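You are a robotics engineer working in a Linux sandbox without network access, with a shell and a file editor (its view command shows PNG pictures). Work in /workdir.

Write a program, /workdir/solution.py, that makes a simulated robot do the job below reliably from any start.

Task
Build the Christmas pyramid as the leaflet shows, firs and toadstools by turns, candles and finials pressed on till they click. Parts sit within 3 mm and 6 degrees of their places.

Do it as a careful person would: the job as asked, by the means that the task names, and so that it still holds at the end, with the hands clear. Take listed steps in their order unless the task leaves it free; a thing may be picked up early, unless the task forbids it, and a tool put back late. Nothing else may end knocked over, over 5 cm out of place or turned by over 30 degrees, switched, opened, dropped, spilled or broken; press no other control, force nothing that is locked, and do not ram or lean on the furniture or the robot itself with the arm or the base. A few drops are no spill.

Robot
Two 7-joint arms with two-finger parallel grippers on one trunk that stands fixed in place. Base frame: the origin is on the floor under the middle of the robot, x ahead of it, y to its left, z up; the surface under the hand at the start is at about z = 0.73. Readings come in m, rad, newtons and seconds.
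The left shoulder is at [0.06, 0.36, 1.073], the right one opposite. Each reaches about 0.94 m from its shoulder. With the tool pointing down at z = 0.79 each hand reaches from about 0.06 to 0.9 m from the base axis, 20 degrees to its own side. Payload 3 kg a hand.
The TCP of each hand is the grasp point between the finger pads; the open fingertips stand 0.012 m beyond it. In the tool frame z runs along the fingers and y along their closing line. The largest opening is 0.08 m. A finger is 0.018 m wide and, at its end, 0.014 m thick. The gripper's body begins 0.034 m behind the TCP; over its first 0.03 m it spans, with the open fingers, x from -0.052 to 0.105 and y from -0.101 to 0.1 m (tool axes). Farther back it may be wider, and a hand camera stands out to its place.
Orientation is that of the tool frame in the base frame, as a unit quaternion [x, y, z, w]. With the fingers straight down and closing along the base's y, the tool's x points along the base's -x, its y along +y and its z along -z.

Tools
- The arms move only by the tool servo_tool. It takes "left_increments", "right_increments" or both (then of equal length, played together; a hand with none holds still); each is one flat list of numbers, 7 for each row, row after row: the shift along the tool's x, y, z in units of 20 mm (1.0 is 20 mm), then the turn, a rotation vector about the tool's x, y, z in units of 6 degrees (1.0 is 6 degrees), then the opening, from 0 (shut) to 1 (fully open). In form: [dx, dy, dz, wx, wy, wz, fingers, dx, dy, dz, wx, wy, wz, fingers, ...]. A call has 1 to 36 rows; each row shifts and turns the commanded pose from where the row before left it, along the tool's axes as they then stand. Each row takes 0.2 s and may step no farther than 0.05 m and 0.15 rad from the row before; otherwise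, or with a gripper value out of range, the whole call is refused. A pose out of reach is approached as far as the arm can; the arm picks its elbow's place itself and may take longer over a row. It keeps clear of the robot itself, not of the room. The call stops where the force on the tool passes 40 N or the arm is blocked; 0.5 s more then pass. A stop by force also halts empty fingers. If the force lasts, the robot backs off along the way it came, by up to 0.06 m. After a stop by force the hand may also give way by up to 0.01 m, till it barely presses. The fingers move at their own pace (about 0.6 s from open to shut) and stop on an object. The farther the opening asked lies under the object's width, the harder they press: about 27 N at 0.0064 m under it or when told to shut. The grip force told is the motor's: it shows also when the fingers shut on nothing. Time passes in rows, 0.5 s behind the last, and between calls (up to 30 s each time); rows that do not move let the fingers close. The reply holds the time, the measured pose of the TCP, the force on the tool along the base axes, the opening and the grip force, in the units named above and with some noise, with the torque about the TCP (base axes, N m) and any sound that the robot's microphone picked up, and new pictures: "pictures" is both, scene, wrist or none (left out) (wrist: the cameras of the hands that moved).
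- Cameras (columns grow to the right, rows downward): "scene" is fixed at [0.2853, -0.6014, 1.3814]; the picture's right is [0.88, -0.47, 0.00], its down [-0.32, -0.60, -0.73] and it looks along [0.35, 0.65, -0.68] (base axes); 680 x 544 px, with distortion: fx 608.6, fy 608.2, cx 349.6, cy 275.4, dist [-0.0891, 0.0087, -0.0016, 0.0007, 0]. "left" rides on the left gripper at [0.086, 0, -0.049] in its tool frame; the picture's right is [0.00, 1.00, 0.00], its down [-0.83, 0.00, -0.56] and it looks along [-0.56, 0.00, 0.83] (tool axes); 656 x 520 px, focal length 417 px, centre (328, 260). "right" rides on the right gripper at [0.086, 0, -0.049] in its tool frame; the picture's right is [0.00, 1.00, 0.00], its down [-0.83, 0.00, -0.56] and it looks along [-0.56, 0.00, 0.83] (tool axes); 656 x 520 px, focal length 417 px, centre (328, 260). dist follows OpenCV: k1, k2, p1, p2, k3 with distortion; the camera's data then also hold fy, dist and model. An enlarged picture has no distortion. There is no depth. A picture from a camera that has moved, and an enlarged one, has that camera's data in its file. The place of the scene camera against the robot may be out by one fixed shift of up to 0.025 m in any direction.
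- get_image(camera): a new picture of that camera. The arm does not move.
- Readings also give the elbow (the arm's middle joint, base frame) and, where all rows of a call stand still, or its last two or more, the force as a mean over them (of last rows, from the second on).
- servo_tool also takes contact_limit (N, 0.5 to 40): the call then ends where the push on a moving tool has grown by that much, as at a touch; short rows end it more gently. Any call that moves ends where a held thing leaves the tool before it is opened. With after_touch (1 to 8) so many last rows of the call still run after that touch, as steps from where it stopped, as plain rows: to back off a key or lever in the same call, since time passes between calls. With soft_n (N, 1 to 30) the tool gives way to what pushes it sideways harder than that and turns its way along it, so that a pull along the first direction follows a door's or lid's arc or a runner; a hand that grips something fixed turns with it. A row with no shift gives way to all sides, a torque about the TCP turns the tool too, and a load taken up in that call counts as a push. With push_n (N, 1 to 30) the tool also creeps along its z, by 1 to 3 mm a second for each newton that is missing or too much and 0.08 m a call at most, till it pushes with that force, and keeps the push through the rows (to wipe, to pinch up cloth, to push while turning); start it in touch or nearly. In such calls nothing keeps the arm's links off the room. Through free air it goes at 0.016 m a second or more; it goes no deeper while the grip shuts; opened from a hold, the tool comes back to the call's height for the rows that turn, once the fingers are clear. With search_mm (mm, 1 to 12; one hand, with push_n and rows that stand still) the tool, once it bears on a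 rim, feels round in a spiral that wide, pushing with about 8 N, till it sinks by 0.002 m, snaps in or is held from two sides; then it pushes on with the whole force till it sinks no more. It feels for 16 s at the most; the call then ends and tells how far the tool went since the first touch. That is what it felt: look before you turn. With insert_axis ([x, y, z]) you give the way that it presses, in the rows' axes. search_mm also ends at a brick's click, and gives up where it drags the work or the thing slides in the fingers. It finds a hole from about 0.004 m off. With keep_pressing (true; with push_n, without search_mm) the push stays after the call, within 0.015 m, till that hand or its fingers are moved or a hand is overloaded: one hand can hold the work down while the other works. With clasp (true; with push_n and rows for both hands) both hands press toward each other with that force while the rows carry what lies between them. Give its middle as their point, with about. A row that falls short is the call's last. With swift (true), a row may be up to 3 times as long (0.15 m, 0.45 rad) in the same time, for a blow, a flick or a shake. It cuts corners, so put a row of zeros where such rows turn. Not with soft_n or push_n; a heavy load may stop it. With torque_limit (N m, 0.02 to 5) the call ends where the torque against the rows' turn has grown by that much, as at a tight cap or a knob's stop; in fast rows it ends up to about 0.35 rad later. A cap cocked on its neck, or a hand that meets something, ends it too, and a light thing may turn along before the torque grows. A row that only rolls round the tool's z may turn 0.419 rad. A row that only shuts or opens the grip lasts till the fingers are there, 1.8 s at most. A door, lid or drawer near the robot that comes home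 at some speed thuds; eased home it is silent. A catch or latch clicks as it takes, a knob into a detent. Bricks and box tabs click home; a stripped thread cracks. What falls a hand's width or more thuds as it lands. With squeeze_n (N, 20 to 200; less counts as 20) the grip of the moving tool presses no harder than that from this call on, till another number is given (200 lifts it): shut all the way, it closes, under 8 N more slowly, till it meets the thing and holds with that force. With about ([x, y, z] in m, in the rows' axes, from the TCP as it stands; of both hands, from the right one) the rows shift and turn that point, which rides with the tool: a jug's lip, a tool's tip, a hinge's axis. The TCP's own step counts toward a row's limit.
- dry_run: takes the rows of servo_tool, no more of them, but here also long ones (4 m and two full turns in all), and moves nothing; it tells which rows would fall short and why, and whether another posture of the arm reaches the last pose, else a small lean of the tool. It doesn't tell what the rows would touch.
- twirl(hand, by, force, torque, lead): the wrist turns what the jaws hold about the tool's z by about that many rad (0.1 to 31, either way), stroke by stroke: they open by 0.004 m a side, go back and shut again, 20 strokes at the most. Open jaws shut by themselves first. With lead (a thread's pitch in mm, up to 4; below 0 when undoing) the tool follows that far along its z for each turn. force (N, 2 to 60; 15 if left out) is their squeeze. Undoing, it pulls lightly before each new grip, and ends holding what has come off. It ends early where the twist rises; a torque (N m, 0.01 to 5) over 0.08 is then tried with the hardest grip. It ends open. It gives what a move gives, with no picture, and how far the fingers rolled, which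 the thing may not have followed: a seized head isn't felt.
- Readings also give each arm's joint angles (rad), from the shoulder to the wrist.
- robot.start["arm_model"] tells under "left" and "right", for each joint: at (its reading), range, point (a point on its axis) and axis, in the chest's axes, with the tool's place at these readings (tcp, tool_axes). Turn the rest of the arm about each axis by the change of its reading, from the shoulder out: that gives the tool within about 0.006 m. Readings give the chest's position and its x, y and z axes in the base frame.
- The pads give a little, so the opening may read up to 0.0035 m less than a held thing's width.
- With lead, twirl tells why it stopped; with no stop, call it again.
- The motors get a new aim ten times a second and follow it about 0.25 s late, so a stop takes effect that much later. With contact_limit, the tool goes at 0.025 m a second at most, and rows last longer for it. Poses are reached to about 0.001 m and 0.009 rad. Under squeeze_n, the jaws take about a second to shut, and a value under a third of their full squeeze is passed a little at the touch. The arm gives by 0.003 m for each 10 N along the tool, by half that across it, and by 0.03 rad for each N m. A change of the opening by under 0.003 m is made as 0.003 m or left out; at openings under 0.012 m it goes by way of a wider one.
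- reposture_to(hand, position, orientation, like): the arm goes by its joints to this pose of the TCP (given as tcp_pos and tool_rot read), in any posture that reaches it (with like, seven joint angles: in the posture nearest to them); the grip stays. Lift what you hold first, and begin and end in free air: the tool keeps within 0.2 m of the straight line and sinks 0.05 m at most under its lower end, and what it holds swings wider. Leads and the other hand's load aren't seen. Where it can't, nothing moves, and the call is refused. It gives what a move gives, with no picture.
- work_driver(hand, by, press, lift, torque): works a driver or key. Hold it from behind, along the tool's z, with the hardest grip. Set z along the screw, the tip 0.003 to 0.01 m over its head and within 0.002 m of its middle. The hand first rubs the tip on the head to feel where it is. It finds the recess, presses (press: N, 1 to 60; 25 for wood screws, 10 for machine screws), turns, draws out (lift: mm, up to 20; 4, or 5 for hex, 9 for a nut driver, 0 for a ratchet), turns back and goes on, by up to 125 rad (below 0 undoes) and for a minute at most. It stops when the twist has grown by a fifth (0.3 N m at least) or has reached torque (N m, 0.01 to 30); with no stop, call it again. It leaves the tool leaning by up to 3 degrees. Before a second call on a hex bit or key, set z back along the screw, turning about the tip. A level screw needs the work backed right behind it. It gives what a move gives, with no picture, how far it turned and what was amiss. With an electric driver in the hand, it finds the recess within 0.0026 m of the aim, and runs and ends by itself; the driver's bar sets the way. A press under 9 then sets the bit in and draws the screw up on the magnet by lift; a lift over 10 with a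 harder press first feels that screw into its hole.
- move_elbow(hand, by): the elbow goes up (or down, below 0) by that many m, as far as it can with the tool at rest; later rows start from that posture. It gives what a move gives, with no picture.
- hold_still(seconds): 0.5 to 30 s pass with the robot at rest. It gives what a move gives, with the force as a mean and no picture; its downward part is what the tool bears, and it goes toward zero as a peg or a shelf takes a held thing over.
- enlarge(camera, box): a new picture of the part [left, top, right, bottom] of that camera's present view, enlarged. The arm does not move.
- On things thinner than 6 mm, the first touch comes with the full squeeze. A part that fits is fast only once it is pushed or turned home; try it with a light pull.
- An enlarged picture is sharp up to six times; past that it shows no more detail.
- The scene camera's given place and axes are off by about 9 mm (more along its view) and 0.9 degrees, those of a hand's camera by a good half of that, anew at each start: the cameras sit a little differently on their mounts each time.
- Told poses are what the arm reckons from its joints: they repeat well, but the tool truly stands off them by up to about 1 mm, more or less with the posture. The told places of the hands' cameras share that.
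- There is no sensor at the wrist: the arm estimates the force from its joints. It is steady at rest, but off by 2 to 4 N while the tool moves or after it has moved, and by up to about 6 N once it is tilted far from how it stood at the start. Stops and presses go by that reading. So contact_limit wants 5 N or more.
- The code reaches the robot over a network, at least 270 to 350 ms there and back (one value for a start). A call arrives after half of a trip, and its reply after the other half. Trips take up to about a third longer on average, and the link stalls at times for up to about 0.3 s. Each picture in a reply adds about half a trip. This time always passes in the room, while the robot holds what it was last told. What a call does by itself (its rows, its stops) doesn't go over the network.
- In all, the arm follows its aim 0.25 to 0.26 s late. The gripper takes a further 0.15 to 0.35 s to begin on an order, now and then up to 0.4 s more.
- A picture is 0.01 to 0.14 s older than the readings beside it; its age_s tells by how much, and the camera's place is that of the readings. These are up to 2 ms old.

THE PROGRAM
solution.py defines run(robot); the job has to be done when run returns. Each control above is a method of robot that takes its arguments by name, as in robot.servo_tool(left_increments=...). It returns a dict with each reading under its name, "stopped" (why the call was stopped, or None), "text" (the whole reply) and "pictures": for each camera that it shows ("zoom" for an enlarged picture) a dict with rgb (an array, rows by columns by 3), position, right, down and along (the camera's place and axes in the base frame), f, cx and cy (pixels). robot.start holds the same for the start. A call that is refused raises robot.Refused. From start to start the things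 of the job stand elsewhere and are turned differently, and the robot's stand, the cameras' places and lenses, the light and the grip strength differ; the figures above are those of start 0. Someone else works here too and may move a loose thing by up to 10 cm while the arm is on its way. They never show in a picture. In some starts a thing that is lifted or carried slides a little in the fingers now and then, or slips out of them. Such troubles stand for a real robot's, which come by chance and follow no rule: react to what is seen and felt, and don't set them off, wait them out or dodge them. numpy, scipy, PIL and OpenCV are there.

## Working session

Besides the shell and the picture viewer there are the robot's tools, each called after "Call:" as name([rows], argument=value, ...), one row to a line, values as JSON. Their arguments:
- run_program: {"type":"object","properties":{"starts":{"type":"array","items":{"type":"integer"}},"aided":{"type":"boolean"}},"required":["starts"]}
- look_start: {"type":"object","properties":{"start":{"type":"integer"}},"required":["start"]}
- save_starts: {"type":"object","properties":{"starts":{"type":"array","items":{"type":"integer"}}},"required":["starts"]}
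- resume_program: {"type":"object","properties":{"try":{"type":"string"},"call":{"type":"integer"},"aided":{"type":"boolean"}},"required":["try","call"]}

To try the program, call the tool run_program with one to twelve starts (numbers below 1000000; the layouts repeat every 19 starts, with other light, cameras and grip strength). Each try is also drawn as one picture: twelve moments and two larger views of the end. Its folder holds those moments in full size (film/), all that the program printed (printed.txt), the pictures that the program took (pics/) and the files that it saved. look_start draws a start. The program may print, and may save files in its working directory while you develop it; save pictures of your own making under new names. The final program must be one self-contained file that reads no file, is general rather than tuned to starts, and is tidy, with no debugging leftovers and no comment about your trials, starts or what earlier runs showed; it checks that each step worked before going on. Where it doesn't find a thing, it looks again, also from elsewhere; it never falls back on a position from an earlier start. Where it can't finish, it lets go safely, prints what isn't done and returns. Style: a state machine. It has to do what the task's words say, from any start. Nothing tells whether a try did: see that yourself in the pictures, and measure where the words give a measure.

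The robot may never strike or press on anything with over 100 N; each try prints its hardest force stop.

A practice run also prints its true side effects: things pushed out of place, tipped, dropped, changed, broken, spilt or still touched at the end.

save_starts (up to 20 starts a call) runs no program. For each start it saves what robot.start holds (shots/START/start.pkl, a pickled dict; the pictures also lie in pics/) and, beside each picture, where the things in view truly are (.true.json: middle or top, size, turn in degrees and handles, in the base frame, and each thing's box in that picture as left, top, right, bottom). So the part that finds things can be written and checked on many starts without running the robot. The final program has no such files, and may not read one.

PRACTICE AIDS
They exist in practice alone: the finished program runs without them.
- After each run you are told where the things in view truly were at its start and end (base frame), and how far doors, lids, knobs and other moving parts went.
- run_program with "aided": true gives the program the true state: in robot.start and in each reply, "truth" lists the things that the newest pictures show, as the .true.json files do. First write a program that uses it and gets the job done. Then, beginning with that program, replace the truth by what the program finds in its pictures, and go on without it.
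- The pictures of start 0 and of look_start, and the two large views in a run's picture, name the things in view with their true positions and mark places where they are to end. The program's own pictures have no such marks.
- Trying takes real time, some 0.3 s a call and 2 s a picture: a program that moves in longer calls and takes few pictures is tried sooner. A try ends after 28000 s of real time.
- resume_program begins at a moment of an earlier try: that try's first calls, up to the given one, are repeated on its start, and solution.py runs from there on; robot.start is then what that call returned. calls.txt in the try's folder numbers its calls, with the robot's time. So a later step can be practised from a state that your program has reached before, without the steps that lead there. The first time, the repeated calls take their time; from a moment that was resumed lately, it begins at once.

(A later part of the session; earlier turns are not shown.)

```bash
cd /workdir && cat src/a_geom.py src/b_parts.py
```

```text
import collections
import copy
import functools
import itertools
import math
import re

import cv2
import numpy as np
from scipy.sparse.csgraph import dijkstra
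from scipy.spatial.transform import Rotation

MM = 1e-3
DEG = math.pi / 180
UP = np.array([0.0, 0.0, 1.0])
HANDS = ("left", "right")
TABLE_TOP, BOARD_TOP = 0.73, 0.74
PLAIN, RED, GREEN, WOOD, BROWN, WHITE, BOARD, TABLE = range(8)


# ------------------------------------------------------------------ poses

def unit(v):
    v = np.asarray(v, float)
    return v / (np.linalg.norm(v, axis=-1, keepdims=True) + 1e-12)


def norm(v):
    return np.linalg.norm(v, axis=-1)


def turn(rotvec):
    return Rotation.from_rotvec(rotvec).as_matrix()


def rotvec(matrix):
    return Rotation.from_matrix(matrix).as_rotvec()


def pose(p=(0, 0, 0), rot=None):
    """A 4 x 4 pose from a position and a rotation matrix."""
    t = np.eye(4)
    t[:3, 3] = p
    if rot is not None:
        t[:3, :3] = rot
    return t


def inverse(t):
    return np.linalg.inv(t)


def apply(t, points):
    return np.asarray(points, float) @ t[:3, :3].T + t[:3, 3]


def shifted(t, step):
    out = np.array(t, float)
    out[..., :3, 3] += step
    return out


def spin(angle):
    return pose(rot=turn(UP * angle))


def heading(angle):
    return np.array([math.cos(angle), math.sin(angle), 0.0])


def yaw_of(t):
    return math.atan2(t[1, 0], t[0, 0])


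def levelled(t, height=TABLE_TOP):
    """The pose set upright at that height."""
    return pose((t[0, 3], t[1, 3], height)) @ spin(yaw_of(t))


def wrap(angle, period=2 * math.pi):
    return (angle + period / 2) % period - period / 2


def angle_between(a, b):
    return math.atan2(norm(np.cross(a, b)), np.dot(a, b))


def aligning(a, b):
    """The least rotation that brings the direction a to b."""
    axis = np.cross(a, b)
    if norm(axis) < 1e-9:
        axis = np.cross(a, (1.0, 0.0, 0.0) if abs(a[0]) < 0.9 else (0.0, 1.0, 0.0))
    return turn(unit(axis) * angle_between(a, b))


def blend(a, b, share):
    """The pose at that share of the straight way from a to b."""
    rot = a[:3, :3] @ turn(rotvec(a[:3, :3].T @ b[:3, :3]) * share)
    return pose(a[:3, 3] + (b[:3, 3] - a[:3, 3]) * share, rot)


def matched(now, goal, turned):
    """The pose nearest to now that looks like goal, for a turned part or else for one with two like ends."""
    if turned:
        return pose(goal[:3, 3], aligning(now[:3, 2], goal[:3, 2]) @ now[:3, :3])
    return min(goal, goal @ spin(math.pi), key=lambda at: apart(now, at)[1])


def apart(a, b):
    """Distance and angle between two poses."""
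    return norm(a[:3, 3] - b[:3, 3]), norm(rotvec(a[:3, :3].T @ b[:3, :3]))


# ------------------------------------------------------------------ shapes

class Shape:
    """A rigid thing made of turned solids and prisms; it is described in mm and kept in m."""

    def __init__(self):
        self.cones = np.zeros((0, 6))      # x, y, r0, z0, r1, z1
        self.outlined = np.zeros(0, bool)  # cones whose outline is looked for
        self.blocks = []                   # the normals and offsets of each one's faces
        self.pieces = []                   # the corners of convex pieces that cover it all
        self.creases = np.zeros((0, 13))   # point, tangent, the two faces' normals, sharp
        self.skin = np.zeros((0, 7))       # point, normal, colour

    def lathe(self, profile, at=(0, 0), faint=()):
        """Adds a turned solid: rows of radius, height and the colour from there on, bottom first."""
        rz = np.array([row[:2] for row in profile], float) * MM
        centre = np.array([at[0], at[1], 0]) * MM
        step = np.diff(rz, axis=0)
        normals = unit(np.column_stack([step[:, 1], -step[:, 0]]))
        colours = list(itertools.accumulate((row[2:] for row in profile), lambda a, b: b or a))
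        rows = [[*centre[:2], *a, *b] for a, b in zip(rz, rz[1:])]
        self.cones = np.vstack([self.cones, rows])
        rim = np.array([heading(k * math.pi / 10) for k in range(20)])
        self.pieces += [np.vstack([centre + rim * r + UP * z for r, z in (a, b)])
                        for a, b in zip(rz, rz[1:]) if b[1] > a[1]]
        self.outlined = np.r_[self.outlined, normals[:, 0] > 0.2]
        for i in range(1, len(rz) - 1):
            if i in faint or rz[i, 0] < 1.5 * MM:
                continue
            out = self.ring(rz[i, 0], 0.8 * MM)
            sharp = normals[i - 1] @ normals[i] < 0.8 or colours[i - 1] != colours[i]
            self.add_creases(centre + out * rz[i, 0] + UP * rz[i, 1], np.cross(UP, out),
                             out * normals[i - 1, 0] + UP * normals[i - 1, 1],
                             out * normals[i, 0] + UP * normals[i, 1], sharp)
        pitch = max(2.2 * MM, rz[:, 0].max() / 9)
        for a, d, n, colour in zip(rz, step, normals, colours):
            count = int(round(norm(d) / pitch)) if colour and colour[0] != PLAIN else 0
            for k in range(count):
                r, z = a + d * (k + 0.5) / count
                out = self.ring(r, pitch)
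                self.add_skin(centre + out * r + UP * z, out * n[0] + UP * n[1], colour[0])
        return self

    def prism(self, outline, z0, z1, colour=PLAIN, frame=np.eye(4), edged=True):
        """Adds a convex outline, listed anticlockwise, drawn out from z0 to z1 in the given frame."""
        rot, origin = frame[:3, :3], frame[:3, 3] / MM
        low, high = (np.array([(x, y, z) for x, y in outline]) @ rot.T + origin for z in (z0, z1))
        up = rot[:, 2]
        sides = unit(np.cross(np.roll(low, -1, 0) - low, up))
        normals = np.vstack([sides, up, -up])
        self.blocks.append((normals, np.sum(normals * np.vstack([low, high[:1], low[:1]]), 1) * MM))
        self.pieces.append(np.vstack([low, high]) * MM)
        for i in range(len(low) if edged else 0):
            self.line(low[i - 1], low[i], sides[i - 1], -up)
            self.line(high[i - 1], high[i], sides[i - 1], up)
            self.line(low[i], high[i], sides[i - 1], sides[i])
        if colour != PLAIN:
            first, last = np.min(outline, 0), np.max(outline, 0)
            grid = first + (last - first) * (np.mgrid[:18, :6].reshape(2, -1).T + 0.5) / (18, 6)
            for z, side in ((z0, -1), (z1, 1)):
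                points = (np.column_stack([grid, np.full(len(grid), z)]) @ rot.T + origin) * MM
                inside = np.all(points @ sides.T < self.blocks[-1][1][:-2] - 1.5 * MM, 1)
                self.add_skin(points[inside], up * side, colour)
        return self

    def line(self, a, b, face, other, sharp=True):
        """Adds a straight edge between two faces."""
        a, b = np.array(a) * MM, np.array(b) * MM
        count = max(2, int(norm(b - a) / (0.8 * MM)))
        self.add_creases(a + np.outer((np.arange(count) + 0.5) / count, b - a), unit(b - a), face, other, sharp)
        return self

    def bare(self):
        """The same edges on a shape that hides nothing."""
        shape = Shape()
        shape.creases, shape.pieces = self.creases, self.pieces
        return shape

    @property
    def see_through(self):
        return not self.blocks and not len(self.cones)

    def add_creases(self, points, tangents, faces, others, sharp):
        parts = [np.broadcast_to(v, points.shape) for v in (points, tangents, faces, others)]
        self.creases = np.vstack([self.creases, np.column_stack(parts + [np.full(len(points), sharp)])])

    def add_skin(self, points, normals, colour):
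        rows = [points, np.broadcast_to(normals, points.shape), np.full(len(points), colour)]
        self.skin = np.vstack([self.skin, np.column_stack(rows)])

    @staticmethod
    def ring(radius, pitch):
        count = max(6, int(round(2 * math.pi * radius / pitch)))
        angles = (np.arange(count) + 0.5) * 2 * math.pi / count
        return np.column_stack([np.cos(angles), np.sin(angles), np.zeros(count)])

    def corners(self):
        return np.vstack(self.pieces)

    def ball(self):
        """Middle and radius of a ball round the whole shape."""
        low, high = self.corners.min(0), self.corners.max(0)
        return (low + high) / 2, norm(high - low) / 2

    def edges(self, eye):
        """Points of the edges that face the eye, their tangents, the way out, and which are outline."""
        c = self.creases
        ray = unit(eye - c[:, :3])
        a, b = np.sum(ray * c[:, 6:9], 1), np.sum(ray * c[:, 9:12], 1)
        rim = (a > 0) != (b > 0)
        keep = rim | ((np.minimum(a, b) > 0.06) & (c[:, 12] > 0))
        points, tangents, outs, rims = [c[keep, :3]], [c[keep, 3:6]], [c[keep, 6:9] + c[keep, 9:12]], [rim[keep]]
        for x, y, r0, z0, r1, z1 in self.cones[self.outlined]:
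            slope = (r1 - r0) / (z1 - z0)
            cosine = (r0 + slope * (eye[2] - z0)) / max(math.hypot(eye[0] - x, eye[1] - y), 1e-9)
            if abs(cosine) > 0.98:
                continue
            count = max(1, int(math.hypot(r1 - r0, z1 - z0) / (0.8 * MM)))
            for side in (-1, 1):
                out = heading(math.atan2(eye[1] - y, eye[0] - x) + side * math.acos(cosine))
                along = out * (r1 - r0) + UP * (z1 - z0)
                points.append(np.array([x, y, z0]) + out * r0 + np.outer((np.arange(count) + 0.5) / count, along))
                tangents.append(np.tile(unit(along), (count, 1)))
                outs.append(np.tile(out - UP * slope, (count, 1)))
                rims.append(np.ones(count, bool))
        return np.vstack(points), np.vstack(tangents), unit(np.vstack(outs)), np.concatenate(rims)

    def hides(self, points, eye):
        """Which of the points this shape hides from the eye; both are given in its own frame."""
        hidden = np.zeros(len(points), bool)
        d = eye - points
        with np.errstate(divide="ignore", invalid="ignore"):
            if len(self.cones):
                x, y, r0, z0, r1, z1 = self.cones.T
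                px, py, pz = points[:, :1] - x, points[:, 1:2] - y, points[:, 2:]
                dx, dy, dz = d[:, :1], d[:, 1:2], d[:, 2:]
                flat = np.abs(z1 - z0) < 1e-9
                t = (z0 - pz) / dz
                r = np.hypot(px + t * dx, py + t * dy)
                hit = flat & (t > 0) & (t < 1) & ((r - r0) * (r - r1) < 0)
                slope = (r1 - r0) / np.where(flat, 1, z1 - z0)
                here = r0 + slope * (pz - z0)
                qa = dx * dx + dy * dy - (slope * dz) ** 2
                qb = px * dx + py * dy - here * slope * dz
                root = np.sqrt(qb * qb - qa * (px * px + py * py - here * here))
                for t in ((-qb - root) / qa, (-qb + root) / qa):
                    z = pz + t * dz
                    hit |= ~flat & (t > 0) & (t < 1) & ((z - z0) * (z - z1) < 0)
                hidden |= hit.any(1)
            for normals, offsets in self.blocks:
                rate = d @ normals.T
                t = (offsets - points @ normals.T) / np.where(np.abs(rate) < 1e-12, 1e-12, rate)
                near, far = np.where(rate < -1e-12, t, 0).max(1), np.where(rate < -1e-12, 1, t).min(1)
                hidden |= np.maximum(near, 0) < np.minimum(far, 1)
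        return hidden


# ------------------------------------------------------------------ the parts, in mm

FOOT_TOP, SOCKET_CIRCLE, SOCKET_FLOOR, CUP_CIRCLE, CUP_FLOOR = 24, 72, 25, 76, 26
DISC_TOP, SEAT_CIRCLE, VANE_SEAT, ROD_TOP = 28, 35, 161.5, 178
SHOULDER, PILLAR_TOP, BEAM_HEIGHT = 123, 147, 12
QUARTERS = [heading(math.pi / 4 + k * math.pi / 2) for k in range(4)]


def foot_shape():
    shape = Shape().lathe([(0, 0), (95, 0, BROWN), (96, 15), (92.7, 24), (0, 24)], faint=(2,))
    shape.lathe([(8, 24), (8, 44), (5.2, 44), (3.2, 41.5), (3.2, 24), (0, 24)])
    for side in (-1, 1):
        shape.lathe([(12, 24), (12, 38), (6.4, 38), (5.3, 36.8), (5.3, 24), (0, 24)],
                    (side * SOCKET_CIRCLE, 0), faint=(3,))
    for way in QUARTERS:
        shape.lathe([(14, 24), (16, 26), (10.5, 26), (10.5, 39), (8.7, 39), (7.3, 37), (7.3, 26), (0, 26)],
                    way * CUP_CIRCLE, faint=(2, 5))
    return shape


def turntable_shape():
    shape = Shape().lathe([(0, 0), (1.7, 0), (3, 1.5), (3, 22), (53, 22), (54, 23, WOOD), (54, 28), (8, 28),
                           (8, 100), (5, 106, PLAIN), (3, 106), (3, 176.5), (0.7, 178), (0, 178)])
    for way in QUARTERS:
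        shape.lathe([(13.5, 28), (13.5, 34), (11.6, 34), (10.4, 32.8), (10.4, 28)], way * SEAT_CIRCLE, faint=(3,))
    return shape


def beam_shape():
    shape = Shape().prism([(-86, -13), (86, -13), (86, 13), (-86, 13)], 0, 12, BROWN)
    for x, r in ((-SOCKET_CIRCLE, 5.25), (0, 4.35), (SOCKET_CIRCLE, 5.25)):
        shape.lathe([(r + 1, 12), (r, 12), (r, 0)], (x, 0))
    return shape


def vane_shape():
    shape = Shape().lathe([(0, 0), (14, 0), (14, 24), (10, 24, RED), (10, 44), (5, 49), (0, 49)])
    for k in range(8):
        frame = spin(k * math.pi / 4) @ pose(UP * 14.2 * MM, turn((25 * DEG, 0, 0)))
        shape.prism([(12, -4.1), (80, -19), (84.2, 0), (80, 19), (12, 4.1)], -0.6, 1, WOOD, frame)
    return shape


def leaflet_shape():
    """The leaning sheet. It is known by its lower end and by the table in front of that."""
    frame = pose(rot=turn((0, 30.5 * DEG, 0)) @ np.array([[0, 0, -1], [-1, 0, 0], [0, 1, 0]]))
    shape = Shape().prism([(-210, 0), (210, 0), (210, 297), (-210, 297)], -1, 0, PLAIN, frame)
    sheet = np.mgrid[-200:201:20, 10:60:16, :1].reshape(3, -1).T * MM
    shape.add_skin(apply(frame, sheet), frame[:3, 2], WHITE)
    shape.add_skin(np.mgrid[-30:-9:20, -200:201:20, :1].reshape(3, -1).T * MM, UP, TABLE)
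    return shape


def ring_profile(bore, base=0):
    return [(0, base), (11.8, base, WOOD), (11.8, base + 14), (bore + 0.8, base + 14), (bore, base + 13.2), (bore, base)]


def stack(*rows, at=(0, 0)):
    """Balls along an upright line; each row gives a radius and the first and last height of its middles."""
    return [(at[0], at[1], z, r) for r, z0, z1 in rows for z in np.linspace(z0, z1, 1 + math.ceil((z1 - z0) / r))]


def disc(radius, z, r):
    """Balls that fill a level disc."""
    rings = np.arange(radius - r, 0, -2 * r)
    return [(*(way[:2] * ring), z, r) for ring in rings for way in Shape.ring(ring, 1.5 * r)]


class Kind:
    """A kind of part: its looks, the balls that stand for it in clearance checks, how it can lie and be held.

    rests are the tilts (degrees) at which it can rest, each with its lift (mm) off the ground.
    grips are heights on its axis with its width there, the best first. plug is how deep it goes in.
    period is the range of its headings that differ, and mark the colour by which it is first spotted.
    bore is that of the ring on a board in which it may stand; potted is its shape together with that ring.
    """

    def __init__(self, name, count, shape, mark, balls, rests, grips=(), plug=0, period=None, clicks=False, bore=0):
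        self.name, self.count, self.shape, self.mark, self.clicks = name, count, shape, mark, clicks
        self.potted = copy.deepcopy(shape).lathe(ring_profile(bore, -rests[0][1]), faint=(4,)) if bore else None
        self.skin = np.random.default_rng(0).permutation(shape.skin)
        self.heart = self.skin[self.skin[:, 6] == mark, :3].mean(0)
        self.balls = np.array(balls, float) * MM
        self.rests = [(tilt * DEG, lift * MM) for tilt, lift in rests]
        self.grips = [(height * MM, width * MM) for height, width in grips]
        self.plug = plug * MM
        self.period, self.turned = period and period * DEG, period != 180
        self.middle, self.size = shape.ball


FOOT = Kind("foot", 1, foot_shape(), BROWN,
            disc(97, 13, 12) + stack((9, 28, 36))
            + [ball for way in QUARTERS for ball in stack((13, 27, 29), at=way * CUP_CIRCLE)]
            + [ball for side in (-1, 1) for ball in stack((13, 28, 28), at=(side * SOCKET_CIRCLE, 0))],
            [(0, 0)], [(35, 16)], period=180)
TURNTABLE = Kind("turntable", 1, turntable_shape(), WOOD,
                 disc(55, 27.5, 6.5) + stack((3.5, 3, 20), (8.5, 34, 99), (3.5, 108, 175)),
                 [(0, 0), (23, 0), (108.8, 0)], [(154, 6), (88, 16), (64, 16)], plug=20, period=90)
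FIR = Kind("fir", 2, Shape().lathe([(0, 0, WOOD), (9, 0), (10, 1), (10, 15, GREEN), (12.4, 15), (6.9, 28), (10.5, 28),
                                    (5, 40), (8, 40), (0.8, 56), (0, 56)]), GREEN,
           stack((10.5, 8, 8), (12.5, 16, 16), (10.5, 29, 29), (8, 41, 41), (4, 52, 52)),
           [(0, 0), (98.5, 0)], [(21, 24.8)], plug=6)
TOADSTOOL = Kind("toadstool", 2, Shape().lathe([(0, 0, WHITE), (9, 0), (10, 1), (10, 9), (7, 24, RED), (13.4, 24),
                                                (13.4, 30), (10.5, 38), (3.7, 43), (0, 43)], faint=(3,)), RED,
                 stack((10.5, 8, 8), (13.7, 27, 30)), [(0, 0), (82, 0)], [(27, 26.8)], plug=6)
PILLAR = Kind("pillar", 2, Shape().lathe([(0, 0, WOOD), (3.5, 0), (5, 1.5), (5, 13), (9.5, 13), (9.5, 27), (7.5, 30),
                                          (9.8, 35), (7.5, 40), (9, 53), (9.3, 68), (9, 83), (7.5, 96), (9.8, 101),
                                          (7.5, 106), (9.5, 109), (9.5, 123), (5, 123), (5, 145), (3, 147), (0, 147)]),
              WOOD, stack((5.5, 5, 5), (10.5, 18, 117), (5.5, 128, 143)),
              [(0, 1), (90, 0)], [(117, 19), (68, 18.6)], plug=13, bore=5.8)
CANDLE = Kind("candle", 4, Shape().lathe([(0, 0, RED), (5.8, 0), (7, 1.5), (7, 62), (1.5, 70), (0, 70)]), RED,
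              stack((7.5, 6, 62), (3, 71, 71)), [(0, 0), (90, 0)], [(53, 14), (38, 14)], plug=13, clicks=True, bore=7.8)
BEAM = Kind("beam", 1, beam_shape(), BROWN,
            [(x, y, z, 4) for x in np.linspace(-82.5, 82.5, 30) for y in (-9.5, 0, 9.5) for z in (3.7, 8.3)],
            [(0, 8), (0, 0)], [(6, 26)], plug=54, period=180)
FINIAL = Kind("finial", 2, Shape().lathe([(0, 12), (5, 12), (5, 1.3), (6.3, 0, RED), (9.5, 0), (9.5, 13), (8, 19),
                                          (2.5, 23), (0, 23)], faint=(1, 2)), RED,
              stack((10, 7, 13)), [(0, 0), (90, 0), (104, 0)], [(13.5, 19), (15.5, 19)], plug=12, clicks=True)
VANE = Kind("vane wheel", 1, vane_shape(), RED,
            stack((15, 10, 12), (10.5, 30, 40)) + disc(54, 14, 6) + disc(86, 14, 9)[:70],
            [(0, 10), (0, 0)], [(36, 20)], plug=17, period=45)
RING = Kind("ring", 6, Shape().lathe(ring_profile(7.8)[:3] + [(0, 14)]), WOOD,
            [(*way[:2] * 9, 11, 3) for way in Shape.ring(9, 3.5)], [(0, 0)])
LEAFLET = Kind("leaflet", 1, leaflet_shape(), WHITE,
               [(0.508 * s + 13, y, 0.862 * s - 8, 20) for s in np.linspace(8, 292, 15)
                for y in np.linspace(-204, 204, 20)],
               [(0, 5.5)], period=80)

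# For each kind, the part that holds it and the points of that part at which it sits.
PLACES = {TURNTABLE: (FOOT, [UP * FOOT_TOP]),
          FIR: (TURNTABLE, [way * SEAT_CIRCLE + UP * DISC_TOP for way in QUARTERS]),
          TOADSTOOL: (TURNTABLE, [way * SEAT_CIRCLE + UP * DISC_TOP for way in QUARTERS]),
          PILLAR: (FOOT, [(side * SOCKET_CIRCLE, 0, SOCKET_FLOOR) for side in (-1, 1)]),
          CANDLE: (FOOT, [way * CUP_CIRCLE + UP * CUP_FLOOR for way in QUARTERS]),
          BEAM: (FOOT, [UP * (SOCKET_FLOOR + SHOULDER)]),
          FINIAL: (PILLAR, [UP * (SHOULDER + BEAM_HEIGHT)]),
          VANE: (TURNTABLE, [UP * VANE_SEAT])}
```

Call:
run_program(starts=[219,205,49,207,208,105], aided=true)

```text
start 219: the program ran to its end; ended at 765 s after 301 calls; force stops 0; side effects: none; picture: runs/025_start219/film.png
truly, at the start (base frame, m): pyramid foot middle [0.767, 0.141, 0.752], turned -91.0 degrees; pyramid turntable middle [0.868, 0.396, 0.829], turned 50.0 degrees; little fir middle [0.671, 0.486, 0.768], turned -126.0 degrees; toadstool middle [0.71, 0.377, 0.761], turned 125.0 degrees; little fir middle [0.72, 0.435, 0.768], turned -90.0 degrees; toadstool middle [0.832, 0.273, 0.743], turned 177.0 degrees; cross beam middle [0.653, 0.363, 0.754], turned -96.0 degrees; turned pillar middle [0.71, -0.007, 0.814], turned -90.0 degrees; turned pillar middle [0.645, -0.006, 0.814], turned -90.0 degrees; vane wheel middle [0.802, -0.117, 0.774], turned -90.0 degrees; red finial middle [0.63, -0.057, 0.749], turned -149.0 degrees; red finial middle [0.622, -0.201, 0.749], turned -75.0 degrees; pyramid candle middle [0.691, -0.061, 0.775], turned -90.0 degrees; pyramid candle middle [0.69, -0.105, 0.775], turned -90.0 degrees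; pyramid candle middle [0.69, -0.149, 0.775], turned -90.0 degrees; pyramid candle middle [0.69, -0.193, 0.775], turned -90.0 degrees
truly, at the end (base frame, m): pyramid foot middle [0.696, 0.139, 0.752], turned -17.0 degrees; pyramid turntable middle [0.696, 0.138, 0.843], turned 107.0 degrees; little fir middle [0.666, 0.154, 0.81], turned -67.0 degrees; toadstool middle [0.68, 0.108, 0.803], turned 34.0 degrees; little fir middle [0.727, 0.122, 0.81], turned 179.0 degrees; toadstool middle [0.712, 0.169, 0.804], turned 116.0 degrees; cross beam middle [0.696, 0.139, 0.884], turned 163.0 degrees; turned pillar middle [0.765, 0.118, 0.828], turned -16.0 degrees; turned pillar middle [0.627, 0.16, 0.828], turned -76.0 degrees; vane wheel middle [0.696, 0.138, 0.94], turned -63.0 degrees; red finial middle [0.627, 0.16, 0.902], turned 170.0 degrees; red finial middle [0.765, 0.118, 0.902], turned -126.0 degrees; pyramid candle middle [0.66, 0.206, 0.791], turned -46.0 degrees; pyramid candle middle [0.764, 0.175, 0.791], turned -91.0 degrees; pyramid candle middle [0.629, 0.103, 0.791], turned -76.0 degrees; pyramid candle middle [0.732, 0.071, 0.791], turned -62.0 degrees
lift: the vane wheel has left the fingers
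The pyramid is built.
sim 765 real 1472 cpu 170 calls 301 views 102

start 205: the program ran to its end; ended at 772 s after 296 calls; force stops 0; side effects: none; picture: runs/025_start205/film.png
truly, at the start (base frame, m): pyramid foot middle [0.753, 0.07, 0.752], turned -6.0 degrees; pyramid turntable middle [0.793, 0.28, 0.829], turned -56.0 degrees; little fir middle [0.653, 0.397, 0.768], turned -129.0 degrees; toadstool middle [0.627, 0.255, 0.761], turned -86.0 degrees; little fir middle [0.661, 0.339, 0.768], turned -91.0 degrees; toadstool middle [0.597, 0.178, 0.743], turned -13.0 degrees; cross beam middle [0.803, 0.388, 0.746], turned 177.0 degrees; turned pillar middle [0.666, -0.107, 0.814], turned -89.0 degrees; turned pillar middle [0.601, -0.109, 0.814], turned -89.0 degrees; vane wheel middle [0.762, -0.215, 0.774], turned -89.0 degrees; red finial middle [0.538, -0.199, 0.739], turned 117.0 degrees; pyramid candle middle [0.648, -0.163, 0.775], turned -89.0 degrees; pyramid candle middle [0.649, -0.207, 0.775], turned -89.0 degrees; pyramid candle middle [0.651, -0.251, 0.775], turned -89.0 degrees; pyramid candle middle [0.652, -0.295, 0.775], turned -89.0 degrees; coffee cup middle [0.557, -0.982, 0.825], turned 178.0 degrees
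truly, at the end (base frame, m): pyramid foot middle [0.64, 0.032, 0.752], turned -10.0 degrees; pyramid turntable middle [0.64, 0.032, 0.843], turned -12.0 degrees; little fir middle [0.621, 0.061, 0.81], turned -69.0 degrees; toadstool middle [0.61, 0.013, 0.804], turned 108.0 degrees; little fir middle [0.658, 0.003, 0.81], turned -46.0 degrees; toadstool middle [0.669, 0.051, 0.803], turned -86.0 degrees; cross beam middle [0.64, 0.032, 0.884], turned 170.0 degrees; turned pillar middle [0.569, 0.044, 0.829], turned -89.0 degrees; turned pillar middle [0.711, 0.02, 0.829], turned -73.0 degrees; vane wheel middle [0.64, 0.032, 0.94], turned -59.0 degrees; red finial middle [0.711, 0.02, 0.902], turned 109.0 degrees; red finial middle [0.569, 0.044, 0.902], turned 178.0 degrees; pyramid candle middle [0.596, 0.094, 0.791], turned -60.0 degrees; pyramid candle middle [0.702, 0.076, 0.791], turned -149.0 degrees; pyramid candle middle [0.684, -0.03, 0.791], turned -29.0 degrees; pyramid candle middle [0.577, -0.012, 0.791], turned -74.0 degrees
The pyramid is built.
sim 772 real 1489 cpu 168 calls 296 views 105

start 49: the program ran to its end; ended at 653 s after 256 calls; force stops 0; side effects: none; picture: runs/025_start49/film.png
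truly, at the start (base frame, m): pyramid foot middle [0.787, 0.154, 0.752], turned -93.0 degrees; pyramid turntable middle [0.843, 0.362, 0.829], turned -28.0 degrees; little fir middle [0.762, 0.527, 0.768], turned -46.0 degrees; toadstool middle [0.713, 0.389, 0.761], turned -90.0 degrees; little fir middle [0.696, 0.487, 0.768], turned -72.0 degrees; toadstool middle [0.64, 0.276, 0.743], turned -8.0 degrees; cross beam middle [0.648, 0.414, 0.754], turned -90.0 degrees; turned pillar middle [0.744, -0.011, 0.814], turned -90.0 degrees; turned pillar middle [0.679, -0.01, 0.814], turned -90.0 degrees; vane wheel middle [0.837, -0.121, 0.774], turned -90.0 degrees; red finial middle [0.679, -0.1, 0.749], turned 126.0 degrees; red finial middle [0.626, -0.241, 0.739], turned -173.0 degrees; pyramid candle middle [0.725, -0.066, 0.775], turned -90.0 degrees; pyramid candle middle [0.725, -0.11, 0.775], turned -90.0 degrees; pyramid candle middle [0.725, -0.154, 0.775], turned -90.0 degrees; pyramid candle middle [0.725, -0.198, 0.775], turned -90.0 degrees
truly, at the end (base frame, m): pyramid foot middle [0.691, 0.13, 0.752], turned 171.0 degrees; pyramid turntable middle [0.691, 0.13, 0.843], turned 32.0 degrees; little fir middle [0.657, 0.138, 0.81], turned 12.0 degrees; toadstool middle [0.684, 0.096, 0.803], turned 88.0 degrees; little fir middle [0.725, 0.122, 0.81], turned -73.0 degrees; toadstool middle [0.699, 0.164, 0.804], turned 42.0 degrees; cross beam middle [0.692, 0.13, 0.884], turned 171.0 degrees; turned pillar middle [0.621, 0.142, 0.829], turned -90.0 degrees; turned pillar middle [0.763, 0.118, 0.829], turned -118.0 degrees; vane wheel middle [0.692, 0.13, 0.94], turned -45.0 degrees; red finial middle [0.621, 0.142, 0.902], turned 155.0 degrees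; red finial middle [0.763, 0.118, 0.902], turned -77.0 degrees; pyramid candle middle [0.647, 0.192, 0.791], turned -103.0 degrees; pyramid candle middle [0.754, 0.175, 0.791], turned -149.0 degrees; pyramid candle middle [0.629, 0.086, 0.791], turned -165.0 degrees; pyramid candle middle [0.736, 0.068, 0.791], turned -16.0 degrees
The pyramid is built.
sim 653 real 1302 cpu 151 calls 256 views 90

start 207: the program ran to its end; ended at 722 s after 289 calls; force stops 0; side effects: none; picture: runs/025_start207/film.png
truly, at the start (base frame, m): pyramid foot middle [0.752, -0.004, 0.752], turned -86.0 degrees; pyramid turntable middle [0.775, 0.251, 0.829], turned -25.0 degrees; little fir middle [0.738, 0.424, 0.739], turned 14.0 degrees; toadstool middle [0.655, 0.237, 0.761], turned -90.0 degrees; little fir middle [0.638, 0.299, 0.768], turned 59.0 degrees; toadstool middle [0.732, 0.126, 0.743], turned 3.0 degrees; cross beam middle [0.59, 0.263, 0.754], turned -90.0 degrees; turned pillar middle [0.694, -0.165, 0.814], turned -87.0 degrees; turned pillar middle [0.629, -0.169, 0.814], turned -87.0 degrees; vane wheel middle [0.793, -0.269, 0.774], turned -87.0 degrees; red finial middle [0.63, -0.291, 0.749], turned 108.0 degrees; red finial middle [0.596, -0.427, 0.739], turned -126.0 degrees; pyramid candle middle [0.678, -0.221, 0.775], turned -87.0 degrees; pyramid candle middle [0.681, -0.265, 0.775], turned -87.0 degrees; pyramid candle middle [0.683, -0.309, 0.775], turned -87.0 degrees; pyramid candle middle [0.686, -0.353, 0.775], turned -87.0 degrees
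truly, at the end (base frame, m): pyramid foot middle [0.638, -0.02, 0.752], turned 172.0 degrees; pyramid turntable middle [0.639, -0.02, 0.843], turned 79.0 degrees; little fir middle [0.667, -0.001, 0.81], turned 109.0 degrees; toadstool middle [0.658, -0.049, 0.804], turned 134.0 degrees; little fir middle [0.609, -0.04, 0.81], turned -122.0 degrees; toadstool middle [0.619, 0.008, 0.803], turned 63.0 degrees; cross beam middle [0.638, -0.02, 0.884], turned 172.0 degrees; turned pillar middle [0.709, -0.03, 0.829], turned -78.0 degrees; turned pillar middle [0.567, -0.01, 0.829], turned -89.0 degrees; vane wheel middle [0.639, -0.02, 0.94], turned -57.0 degrees; red finial middle [0.709, -0.03, 0.902], turned -91.0 degrees; red finial middle [0.567, -0.01, 0.902], turned 157.0 degrees; pyramid candle middle [0.592, 0.041, 0.791], turned -58.0 degrees; pyramid candle middle [0.699, 0.026, 0.791], turned 118.0 degrees; pyramid candle middle [0.685, -0.081, 0.791], turned -28.0 degrees; pyramid candle middle [0.578, -0.066, 0.791], turned -72.0 degrees
lift: the foot has left the fingers
lift: the beam has left the fingers
The pyramid is built.
sim 722 real 1355 cpu 153 calls 289 views 101

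start 208: the program ran to its end; ended at 654 s after 264 calls; force stops 0; side effects: none; picture: runs/025_start208/film.png
truly, at the start (base frame, m): pyramid foot middle [0.713, 0.109, 0.752], turned 172.0 degrees; pyramid turntable middle [0.755, 0.355, 0.829], turned -145.0 degrees; little fir middle [0.694, 0.52, 0.739], turned -175.0 degrees; toadstool middle [0.62, 0.335, 0.761], turned -90.0 degrees; little fir middle [0.62, 0.385, 0.768], turned -90.0 degrees; toadstool middle [0.62, 0.285, 0.761], turned -90.0 degrees; cross beam middle [0.543, 0.302, 0.753], turned 71.0 degrees; turned pillar middle [0.61, -0.065, 0.814], turned -90.0 degrees; turned pillar middle [0.545, -0.065, 0.814], turned -90.0 degrees; vane wheel middle [0.703, -0.175, 0.774], turned -90.0 degrees; red finial middle [0.53, -0.12, 0.749], turned 178.0 degrees; red finial middle [0.563, -0.306, 0.739], turned 155.0 degrees; pyramid candle middle [0.591, -0.12, 0.775], turned -90.0 degrees; pyramid candle middle [0.591, -0.164, 0.775], turned -90.0 degrees; pyramid candle middle [0.591, -0.208, 0.775], turned -90.0 degrees; pyramid candle middle [0.591, -0.252, 0.775], turned -90.0 degrees
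truly, at the end (base frame, m): pyramid foot middle [0.589, 0.092, 0.752], turned 169.0 degrees; pyramid turntable middle [0.59, 0.092, 0.843], turned 97.0 degrees; little fir middle [0.562, 0.114, 0.81], turned 80.0 degrees; toadstool middle [0.612, 0.12, 0.803], turned -89.0 degrees; little fir middle [0.617, 0.071, 0.81], turned -179.0 degrees; toadstool middle [0.568, 0.065, 0.804], turned 60.0 degrees; cross beam middle [0.59, 0.092, 0.884], turned -11.0 degrees; turned pillar middle [0.519, 0.105, 0.829], turned -90.0 degrees; turned pillar middle [0.66, 0.078, 0.829], turned -90.0 degrees; vane wheel middle [0.59, 0.093, 0.94], turned -75.0 degrees; red finial middle [0.519, 0.105, 0.902], turned 109.0 degrees; red finial middle [0.66, 0.078, 0.902], turned -70.0 degrees; pyramid candle middle [0.546, 0.155, 0.791], turned -89.0 degrees; pyramid candle middle [0.652, 0.135, 0.791], turned -120.0 degrees; pyramid candle middle [0.526, 0.049, 0.791], turned -149.0 degrees; pyramid candle middle [0.632, 0.029, 0.791], turned -16.0 degrees
approach: the beam lies 7 mm and 7 degrees off
aim: the left arm was stopped: stopped in row 4 (left hand): the force on the tool changed by as much as was asked; the commanded pose now lies on the row's line, as far along as the tool got
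The pyramid is built.
sim 654 real 1273 cpu 144 calls 264 views 95

start 105: the program ran to its end; ended at 763 s after 292 calls; force stops 0; side effects: none; picture: runs/025_start105/film.png
truly, at the start (base frame, m): pyramid foot middle [0.767, 0.141, 0.752], turned -91.0 degrees; pyramid turntable middle [0.868, 0.396, 0.829], turned 50.0 degrees; little fir middle [0.671, 0.486, 0.768], turned -126.0 degrees; toadstool middle [0.71, 0.377, 0.761], turned 125.0 degrees; little fir middle [0.72, 0.435, 0.768], turned -90.0 degrees; toadstool middle [0.832, 0.273, 0.743], turned 177.0 degrees; cross beam middle [0.653, 0.363, 0.754], turned -96.0 degrees; turned pillar middle [0.71, -0.007, 0.814], turned -90.0 degrees; turned pillar middle [0.645, -0.006, 0.814], turned -90.0 degrees; vane wheel middle [0.802, -0.117, 0.774], turned -90.0 degrees; red finial middle [0.63, -0.057, 0.749], turned -149.0 degrees; red finial middle [0.622, -0.201, 0.749], turned -75.0 degrees; pyramid candle middle [0.691, -0.061, 0.775], turned -90.0 degrees; pyramid candle middle [0.69, -0.105, 0.775], turned -90.0 degrees; pyramid candle middle [0.69, -0.149, 0.775], turned -90.0 degrees; pyramid candle middle [0.69, -0.193, 0.775], turned -90.0 degrees
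truly, at the end (base frame, m): pyramid foot middle [0.688, 0.14, 0.752], turned -10.0 degrees; pyramid turntable middle [0.688, 0.14, 0.843], turned 93.0 degrees; little fir middle [0.662, 0.163, 0.81], turned -81.0 degrees; toadstool middle [0.664, 0.114, 0.803], turned 19.0 degrees; little fir middle [0.713, 0.117, 0.81], turned 165.0 degrees; toadstool middle [0.711, 0.165, 0.804], turned 116.0 degrees; cross beam middle [0.688, 0.14, 0.884], turned -10.0 degrees; turned pillar middle [0.759, 0.128, 0.828], turned 0.0 degrees; turned pillar middle [0.617, 0.152, 0.828], turned -71.0 degrees; vane wheel middle [0.687, 0.139, 0.94], turned -61.0 degrees; red finial middle [0.759, 0.128, 0.902], turned 80.0 degrees; red finial middle [0.617, 0.152, 0.902], turned -86.0 degrees; pyramid candle middle [0.644, 0.202, 0.791], turned -90.0 degrees; pyramid candle middle [0.75, 0.184, 0.791], turned -120.0 degrees; pyramid candle middle [0.732, 0.078, 0.791], turned -46.0 degrees; pyramid candle middle [0.626, 0.096, 0.791], turned -61.0 degrees
The pyramid is built.
sim 763 real 1478 cpu 182 calls 292 views 100
```

```bash
cd /workdir && grep -n "TROUBLE" runs/025_start*/log.txt | cut -c1-200; n=$(grep -n "TROUBLE the left arm was stopped" runs/025_start208/log.txt | cut -d: -f1); sed -n "$((n-50)),$((n+45))p" runs/025_start208/log.txt | cut -c1-200
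```

```text
runs/025_start207/log.txt:48:  TROUBLE the foot has left the fingers
runs/025_start207/log.txt:616:  TROUBLE the beam has left the fingers
runs/025_start208/log.txt:555:  TROUBLE the beam lies 7 mm and 7 degrees off
runs/025_start208/log.txt:583:  TROUBLE the left arm was stopped: stopped in row 4 (left hand): the force on the tool changed by as much as was asked; the commanded pose now lies on the row's line, as
runs/025_start219/log.txt:777:  TROUBLE the vane wheel has left the fingers
    height 1.0
PRESS t=477 call 189 view 70
    height 1.0
   #190 servo r rows 6 lim 28.2 -> z 82.6 F [-5.9, -2.3, 18.2] open 13.2  ['heard: snap']
    height -0.2
    height -0.2
RELEASE t=479 call 190 view 70
   #191 servo r rows 2 lim None -> z 82.6 F [-4.4, -1.8, 9.8] open 13.2  
   #192 servo r rows 1 lim None -> z 82.7 F [-0.5, 0.5, -1.8] open 22.1  
   #193 servo r rows 7 lim None -> z 127.5 F [0.7, -0.8, -1.6] open 22.1  
CHECK t=485 call 193 view 71
    sight v71 True q 0.95 [ 0.6 -0.3  0.3] err [1.3 0.2 1. ] tilt 0/0 z0 0 tt lean [0.4 0.8] yaw -83
    refit v71 q 0.93 [-2.   0.5  0.9] [ 0.1  1.8 -0.1] err [1.3 0.6 1.1] tilt 2/0 z0 26
   candle err [1.3 0.6 1.1] tilt 2/0 z0 26
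   off slot [-0.7 -0.6  0.2]
CHOOSE t=485 call 193 view 71
  plan beam left cost 0.3 twist 0 slot tilts 15/15 up at [-45.8   0.   14.9] open 38
APPROACH t=485 call 193 view 71
   #194 swing r [ 359.9 -500.6 1100.2] qerr 0.01 open 22.1 
   #195 swing l [529.7 257.1 841.6] qerr 0.02 open 22.0 
   #196 servo l rows 1 lim None -> z 112.1 F [1.4, 0.8, 1.8] open 37.9  
    confirm beam v[72] score 0.98 moved [-1.7 -0.7 -1.2] 
  TROUBLE the beam lies 7 mm and 7 degrees off
RECOVER t=493 call 196 view 72
CHOOSE t=493 call 196 view 72
  plan beam left cost 0.3 twist 0 slot tilts 8/15 low at [-45.8   0.   14.9] open 38
APPROACH t=493 call 196 view 72
   #197 swing l [558.3 341.8 845.9] qerr 0.01 open 37.9 
   #198 servo l rows 1 lim None -> z 116.1 F [0.0, -0.7, 0.9] open 37.9  
    confirm beam v[73] score 0.98 moved [-0.2  0.3  0.1] 
   beam err [ 0.1 -0.6 -0. ] tilt 7/7 z0 7
LOWER t=497 call 198 view 73
   #199 servo l rows 18 lim 8 -> z 36.8 F [0.7, -0.5, 1.4] open 37.9  
GRIP t=502 call 199 view 73
   #200 servo l rows 1 lim None -> z 36.8 F [1.1, -1.3, 1.4] open 25.1  
LIFT t=503 call 200 view 73
   #201 servo l rows 10 lim None -> z 115.9 F [1.1, -2.0, 0.9] open 25.1  
CONVEY t=506 call 201 view 73
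   #202 swing l [615.5 148.  980.8] qerr 0.02 open 25.1 
   #203 swing l [635.   83.8 973.3] qerr 0.02 open 25.1 
AIM t=510 call 203 view 73
   #204 servo l rows 1 lim None -> z 242.8 F [1.8, -0.9, 0.1] open 25.1  
    refit v74 q 0.96 [-0.   0.1  0.1] [ 0.3 -0.1  0.5] err [-0.8  0.8 -0.1] tilt 0/0 z0 228
    sight v74 True q 0.90 [-1.5 -0.2 -0.7] err [-0.1  0.   0.2] tilt 0/0 z0 0 tt lean [1.1 1.2] yaw -83
    lag [ 0.1 -0.5  0.1] off [ 2.7  0.5 79.7]
   #205 servo l rows 5 lim 8 -> z 220.6 F [-0.5, -1.8, 0.6] open 25.1  
    refit v75 q 0.96 [-0.  0. -0.] [ 0.  0. -0.] err [-0.5  0.7 -0.3] tilt 0/0 z0 206
    sight v75 True q 0.91 [-0.  -0.   0.2] err [-0.1 -0.   0.4] tilt 0/0 z0 0 tt lean [1.4 1.3] yaw -83
    lag [-0.2 -0.4  0.4] off [ 3.3  4.4 57.3]
   #206 servo l rows 7 lim 8 -> z 215.5 F [0.3, -0.9, -0.2] open 25.1 stopped in row 4 (left hand): the force on the tool changed by as much as w 
  TROUBLE the left arm was stopped: stopped in row 4 (left hand): the force on the tool changed by as much as was asked; the commanded pose now lies on the row's line, as far along as the tool got
RECOVER t=517 call 206 view 76
   #207 servo l rows 4 lim None -> z 242.9 F [0.4, -0.3, 0.9] open 25.1  
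   #208 servo l rows 1 lim None -> z 243.0 F [0.2, -0.5, 1.0] open 25.1  
    refit v77 q 0.97 [ 0.4 -0.1 -0.1] [-0.5 -3.7 -0.2] err [-0.4  0.5  0. ] tilt 4/4 z0 225
CHOOSE t=520 call 208 view 77
  plan beam left cost 0.1 twist 0 slot tilts 15/11 low at [44.8  0.  14.8] open 25
CONVEY t=520 call 208 view 77
   #209 swing l [633.   83.9 972.5] qerr 0.02 open 25.1 
AIM t=521 call 209 view 77
   #210 servo l rows 1 lim None -> z 242.4 F [1.5, -1.0, 1.0] open 25.1  
    refit v78 q 0.95 [ 0. -0.  0.] [-0.   0.1  0. ] err [-0.5  0.7  0.5] tilt 0/0 z0 227
    sight v78 True q 0.90 [-0.   0.3 -0.2] err [-0.1  0.3  0.2] tilt 0/0 z0 0 tt lean [1.  1.4] yaw -83
    lag [ 0.4 -0.2 -0.1] off [ 0.5  0.3 79.3]
   #211 servo l rows 5 lim 8 -> z 220.8 F [0.0, -0.9, 0.1] open 25.1  
    refit v79 q 0.96 [-0. -0.  0.] [-0. -0.  0.] err [-0.8  0.5 -0.1] tilt 0/0 z0 206
    sight v79 True q 0.90 [-0.2 -0.4 -0.3] err [-0.3 -0.1 -0.1] tilt 0/0 z0 0 tt lean [1.3 1.6] yaw -83
    lag [-0.2 -0.5  0.2] off [ 3.3  4.4 58. ]
   #212 servo l rows 7 lim 8 -> z 191.0 F [-0.1, -1.4, 1.1] open 25.1  
    refit v80 q 0.96 [-0. -0. -0.] [-0. -0. -0.] err [-0.5  0.3  0. ] tilt 0/0 z0 176
    sight v80 True q 0.90 [ 0.4 -0.2  0.3] err [ 0.1 -0.2  0.2] tilt 0/0 z0 0 tt lean [1.  1.8] yaw -83
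    lag [-0.5 -0.9 -0.3] off [ 0.4  0.4 27.9]
   cpu 2.2
INSERT t=528 call 212 view 80
    height 28.0
   #213 servo l rows 13 lim 8 -> z 162.9 F [0.2, -0.9, 4.5] open 25.1  
    height -0.1
    height -0.1
    height -0.1
RELEASE t=532 call 213 view 80
   #214 servo l rows 1 lim None -> z 161.4 F [1.8, -0.6, 1.4] open 33.0  
   #215 servo l rows 10 lim None -> z 242.0 F [1.1, 0.5, -0.2] open 33.0  
CHECK t=536 call 215 view 81
    sight v81 True q 0.89 [-0.2  0.4  0.2] err [-0.   0.2  0.4] tilt 0/0 z0 0 tt lean [1.5 0.3] yaw -83
    refit v81 q 0.95 [-0.3 -1.8  0.1] [-0.9  0.1  0.1] err [-0.8  0.5  0.3] tilt 1/0 z0 148
   beam err [-0.8  0.5  0.3] tilt 1/0 z0 148
   off slot [-0.1  0.3 -0.1]
CHOOSE t=536 call 215 view 81
  plan finial left cost 2.6 twist 0 slot tilts 58/30 low at [-7.   0.  16.1] open 31
   cpu 2.1
APPROACH t=536 call 215 view 81
   #216 swing l [579.5 -17.7 929.9] qerr 0.01 open 33.0 
   #217 swing l [ 526.9 -120.9  807.3] qerr 0.01 open 33.0 
   #218 servo l rows 1 lim None -> z 77.5 F [2.5, 0.2, 2.3] open 30.1  
    confirm finial v[82] score 0.92 moved [-1.4 -1.  -2.5] 
   finial err [-0.1  0.5 -1.5] tilt 91/90 z0 8
```

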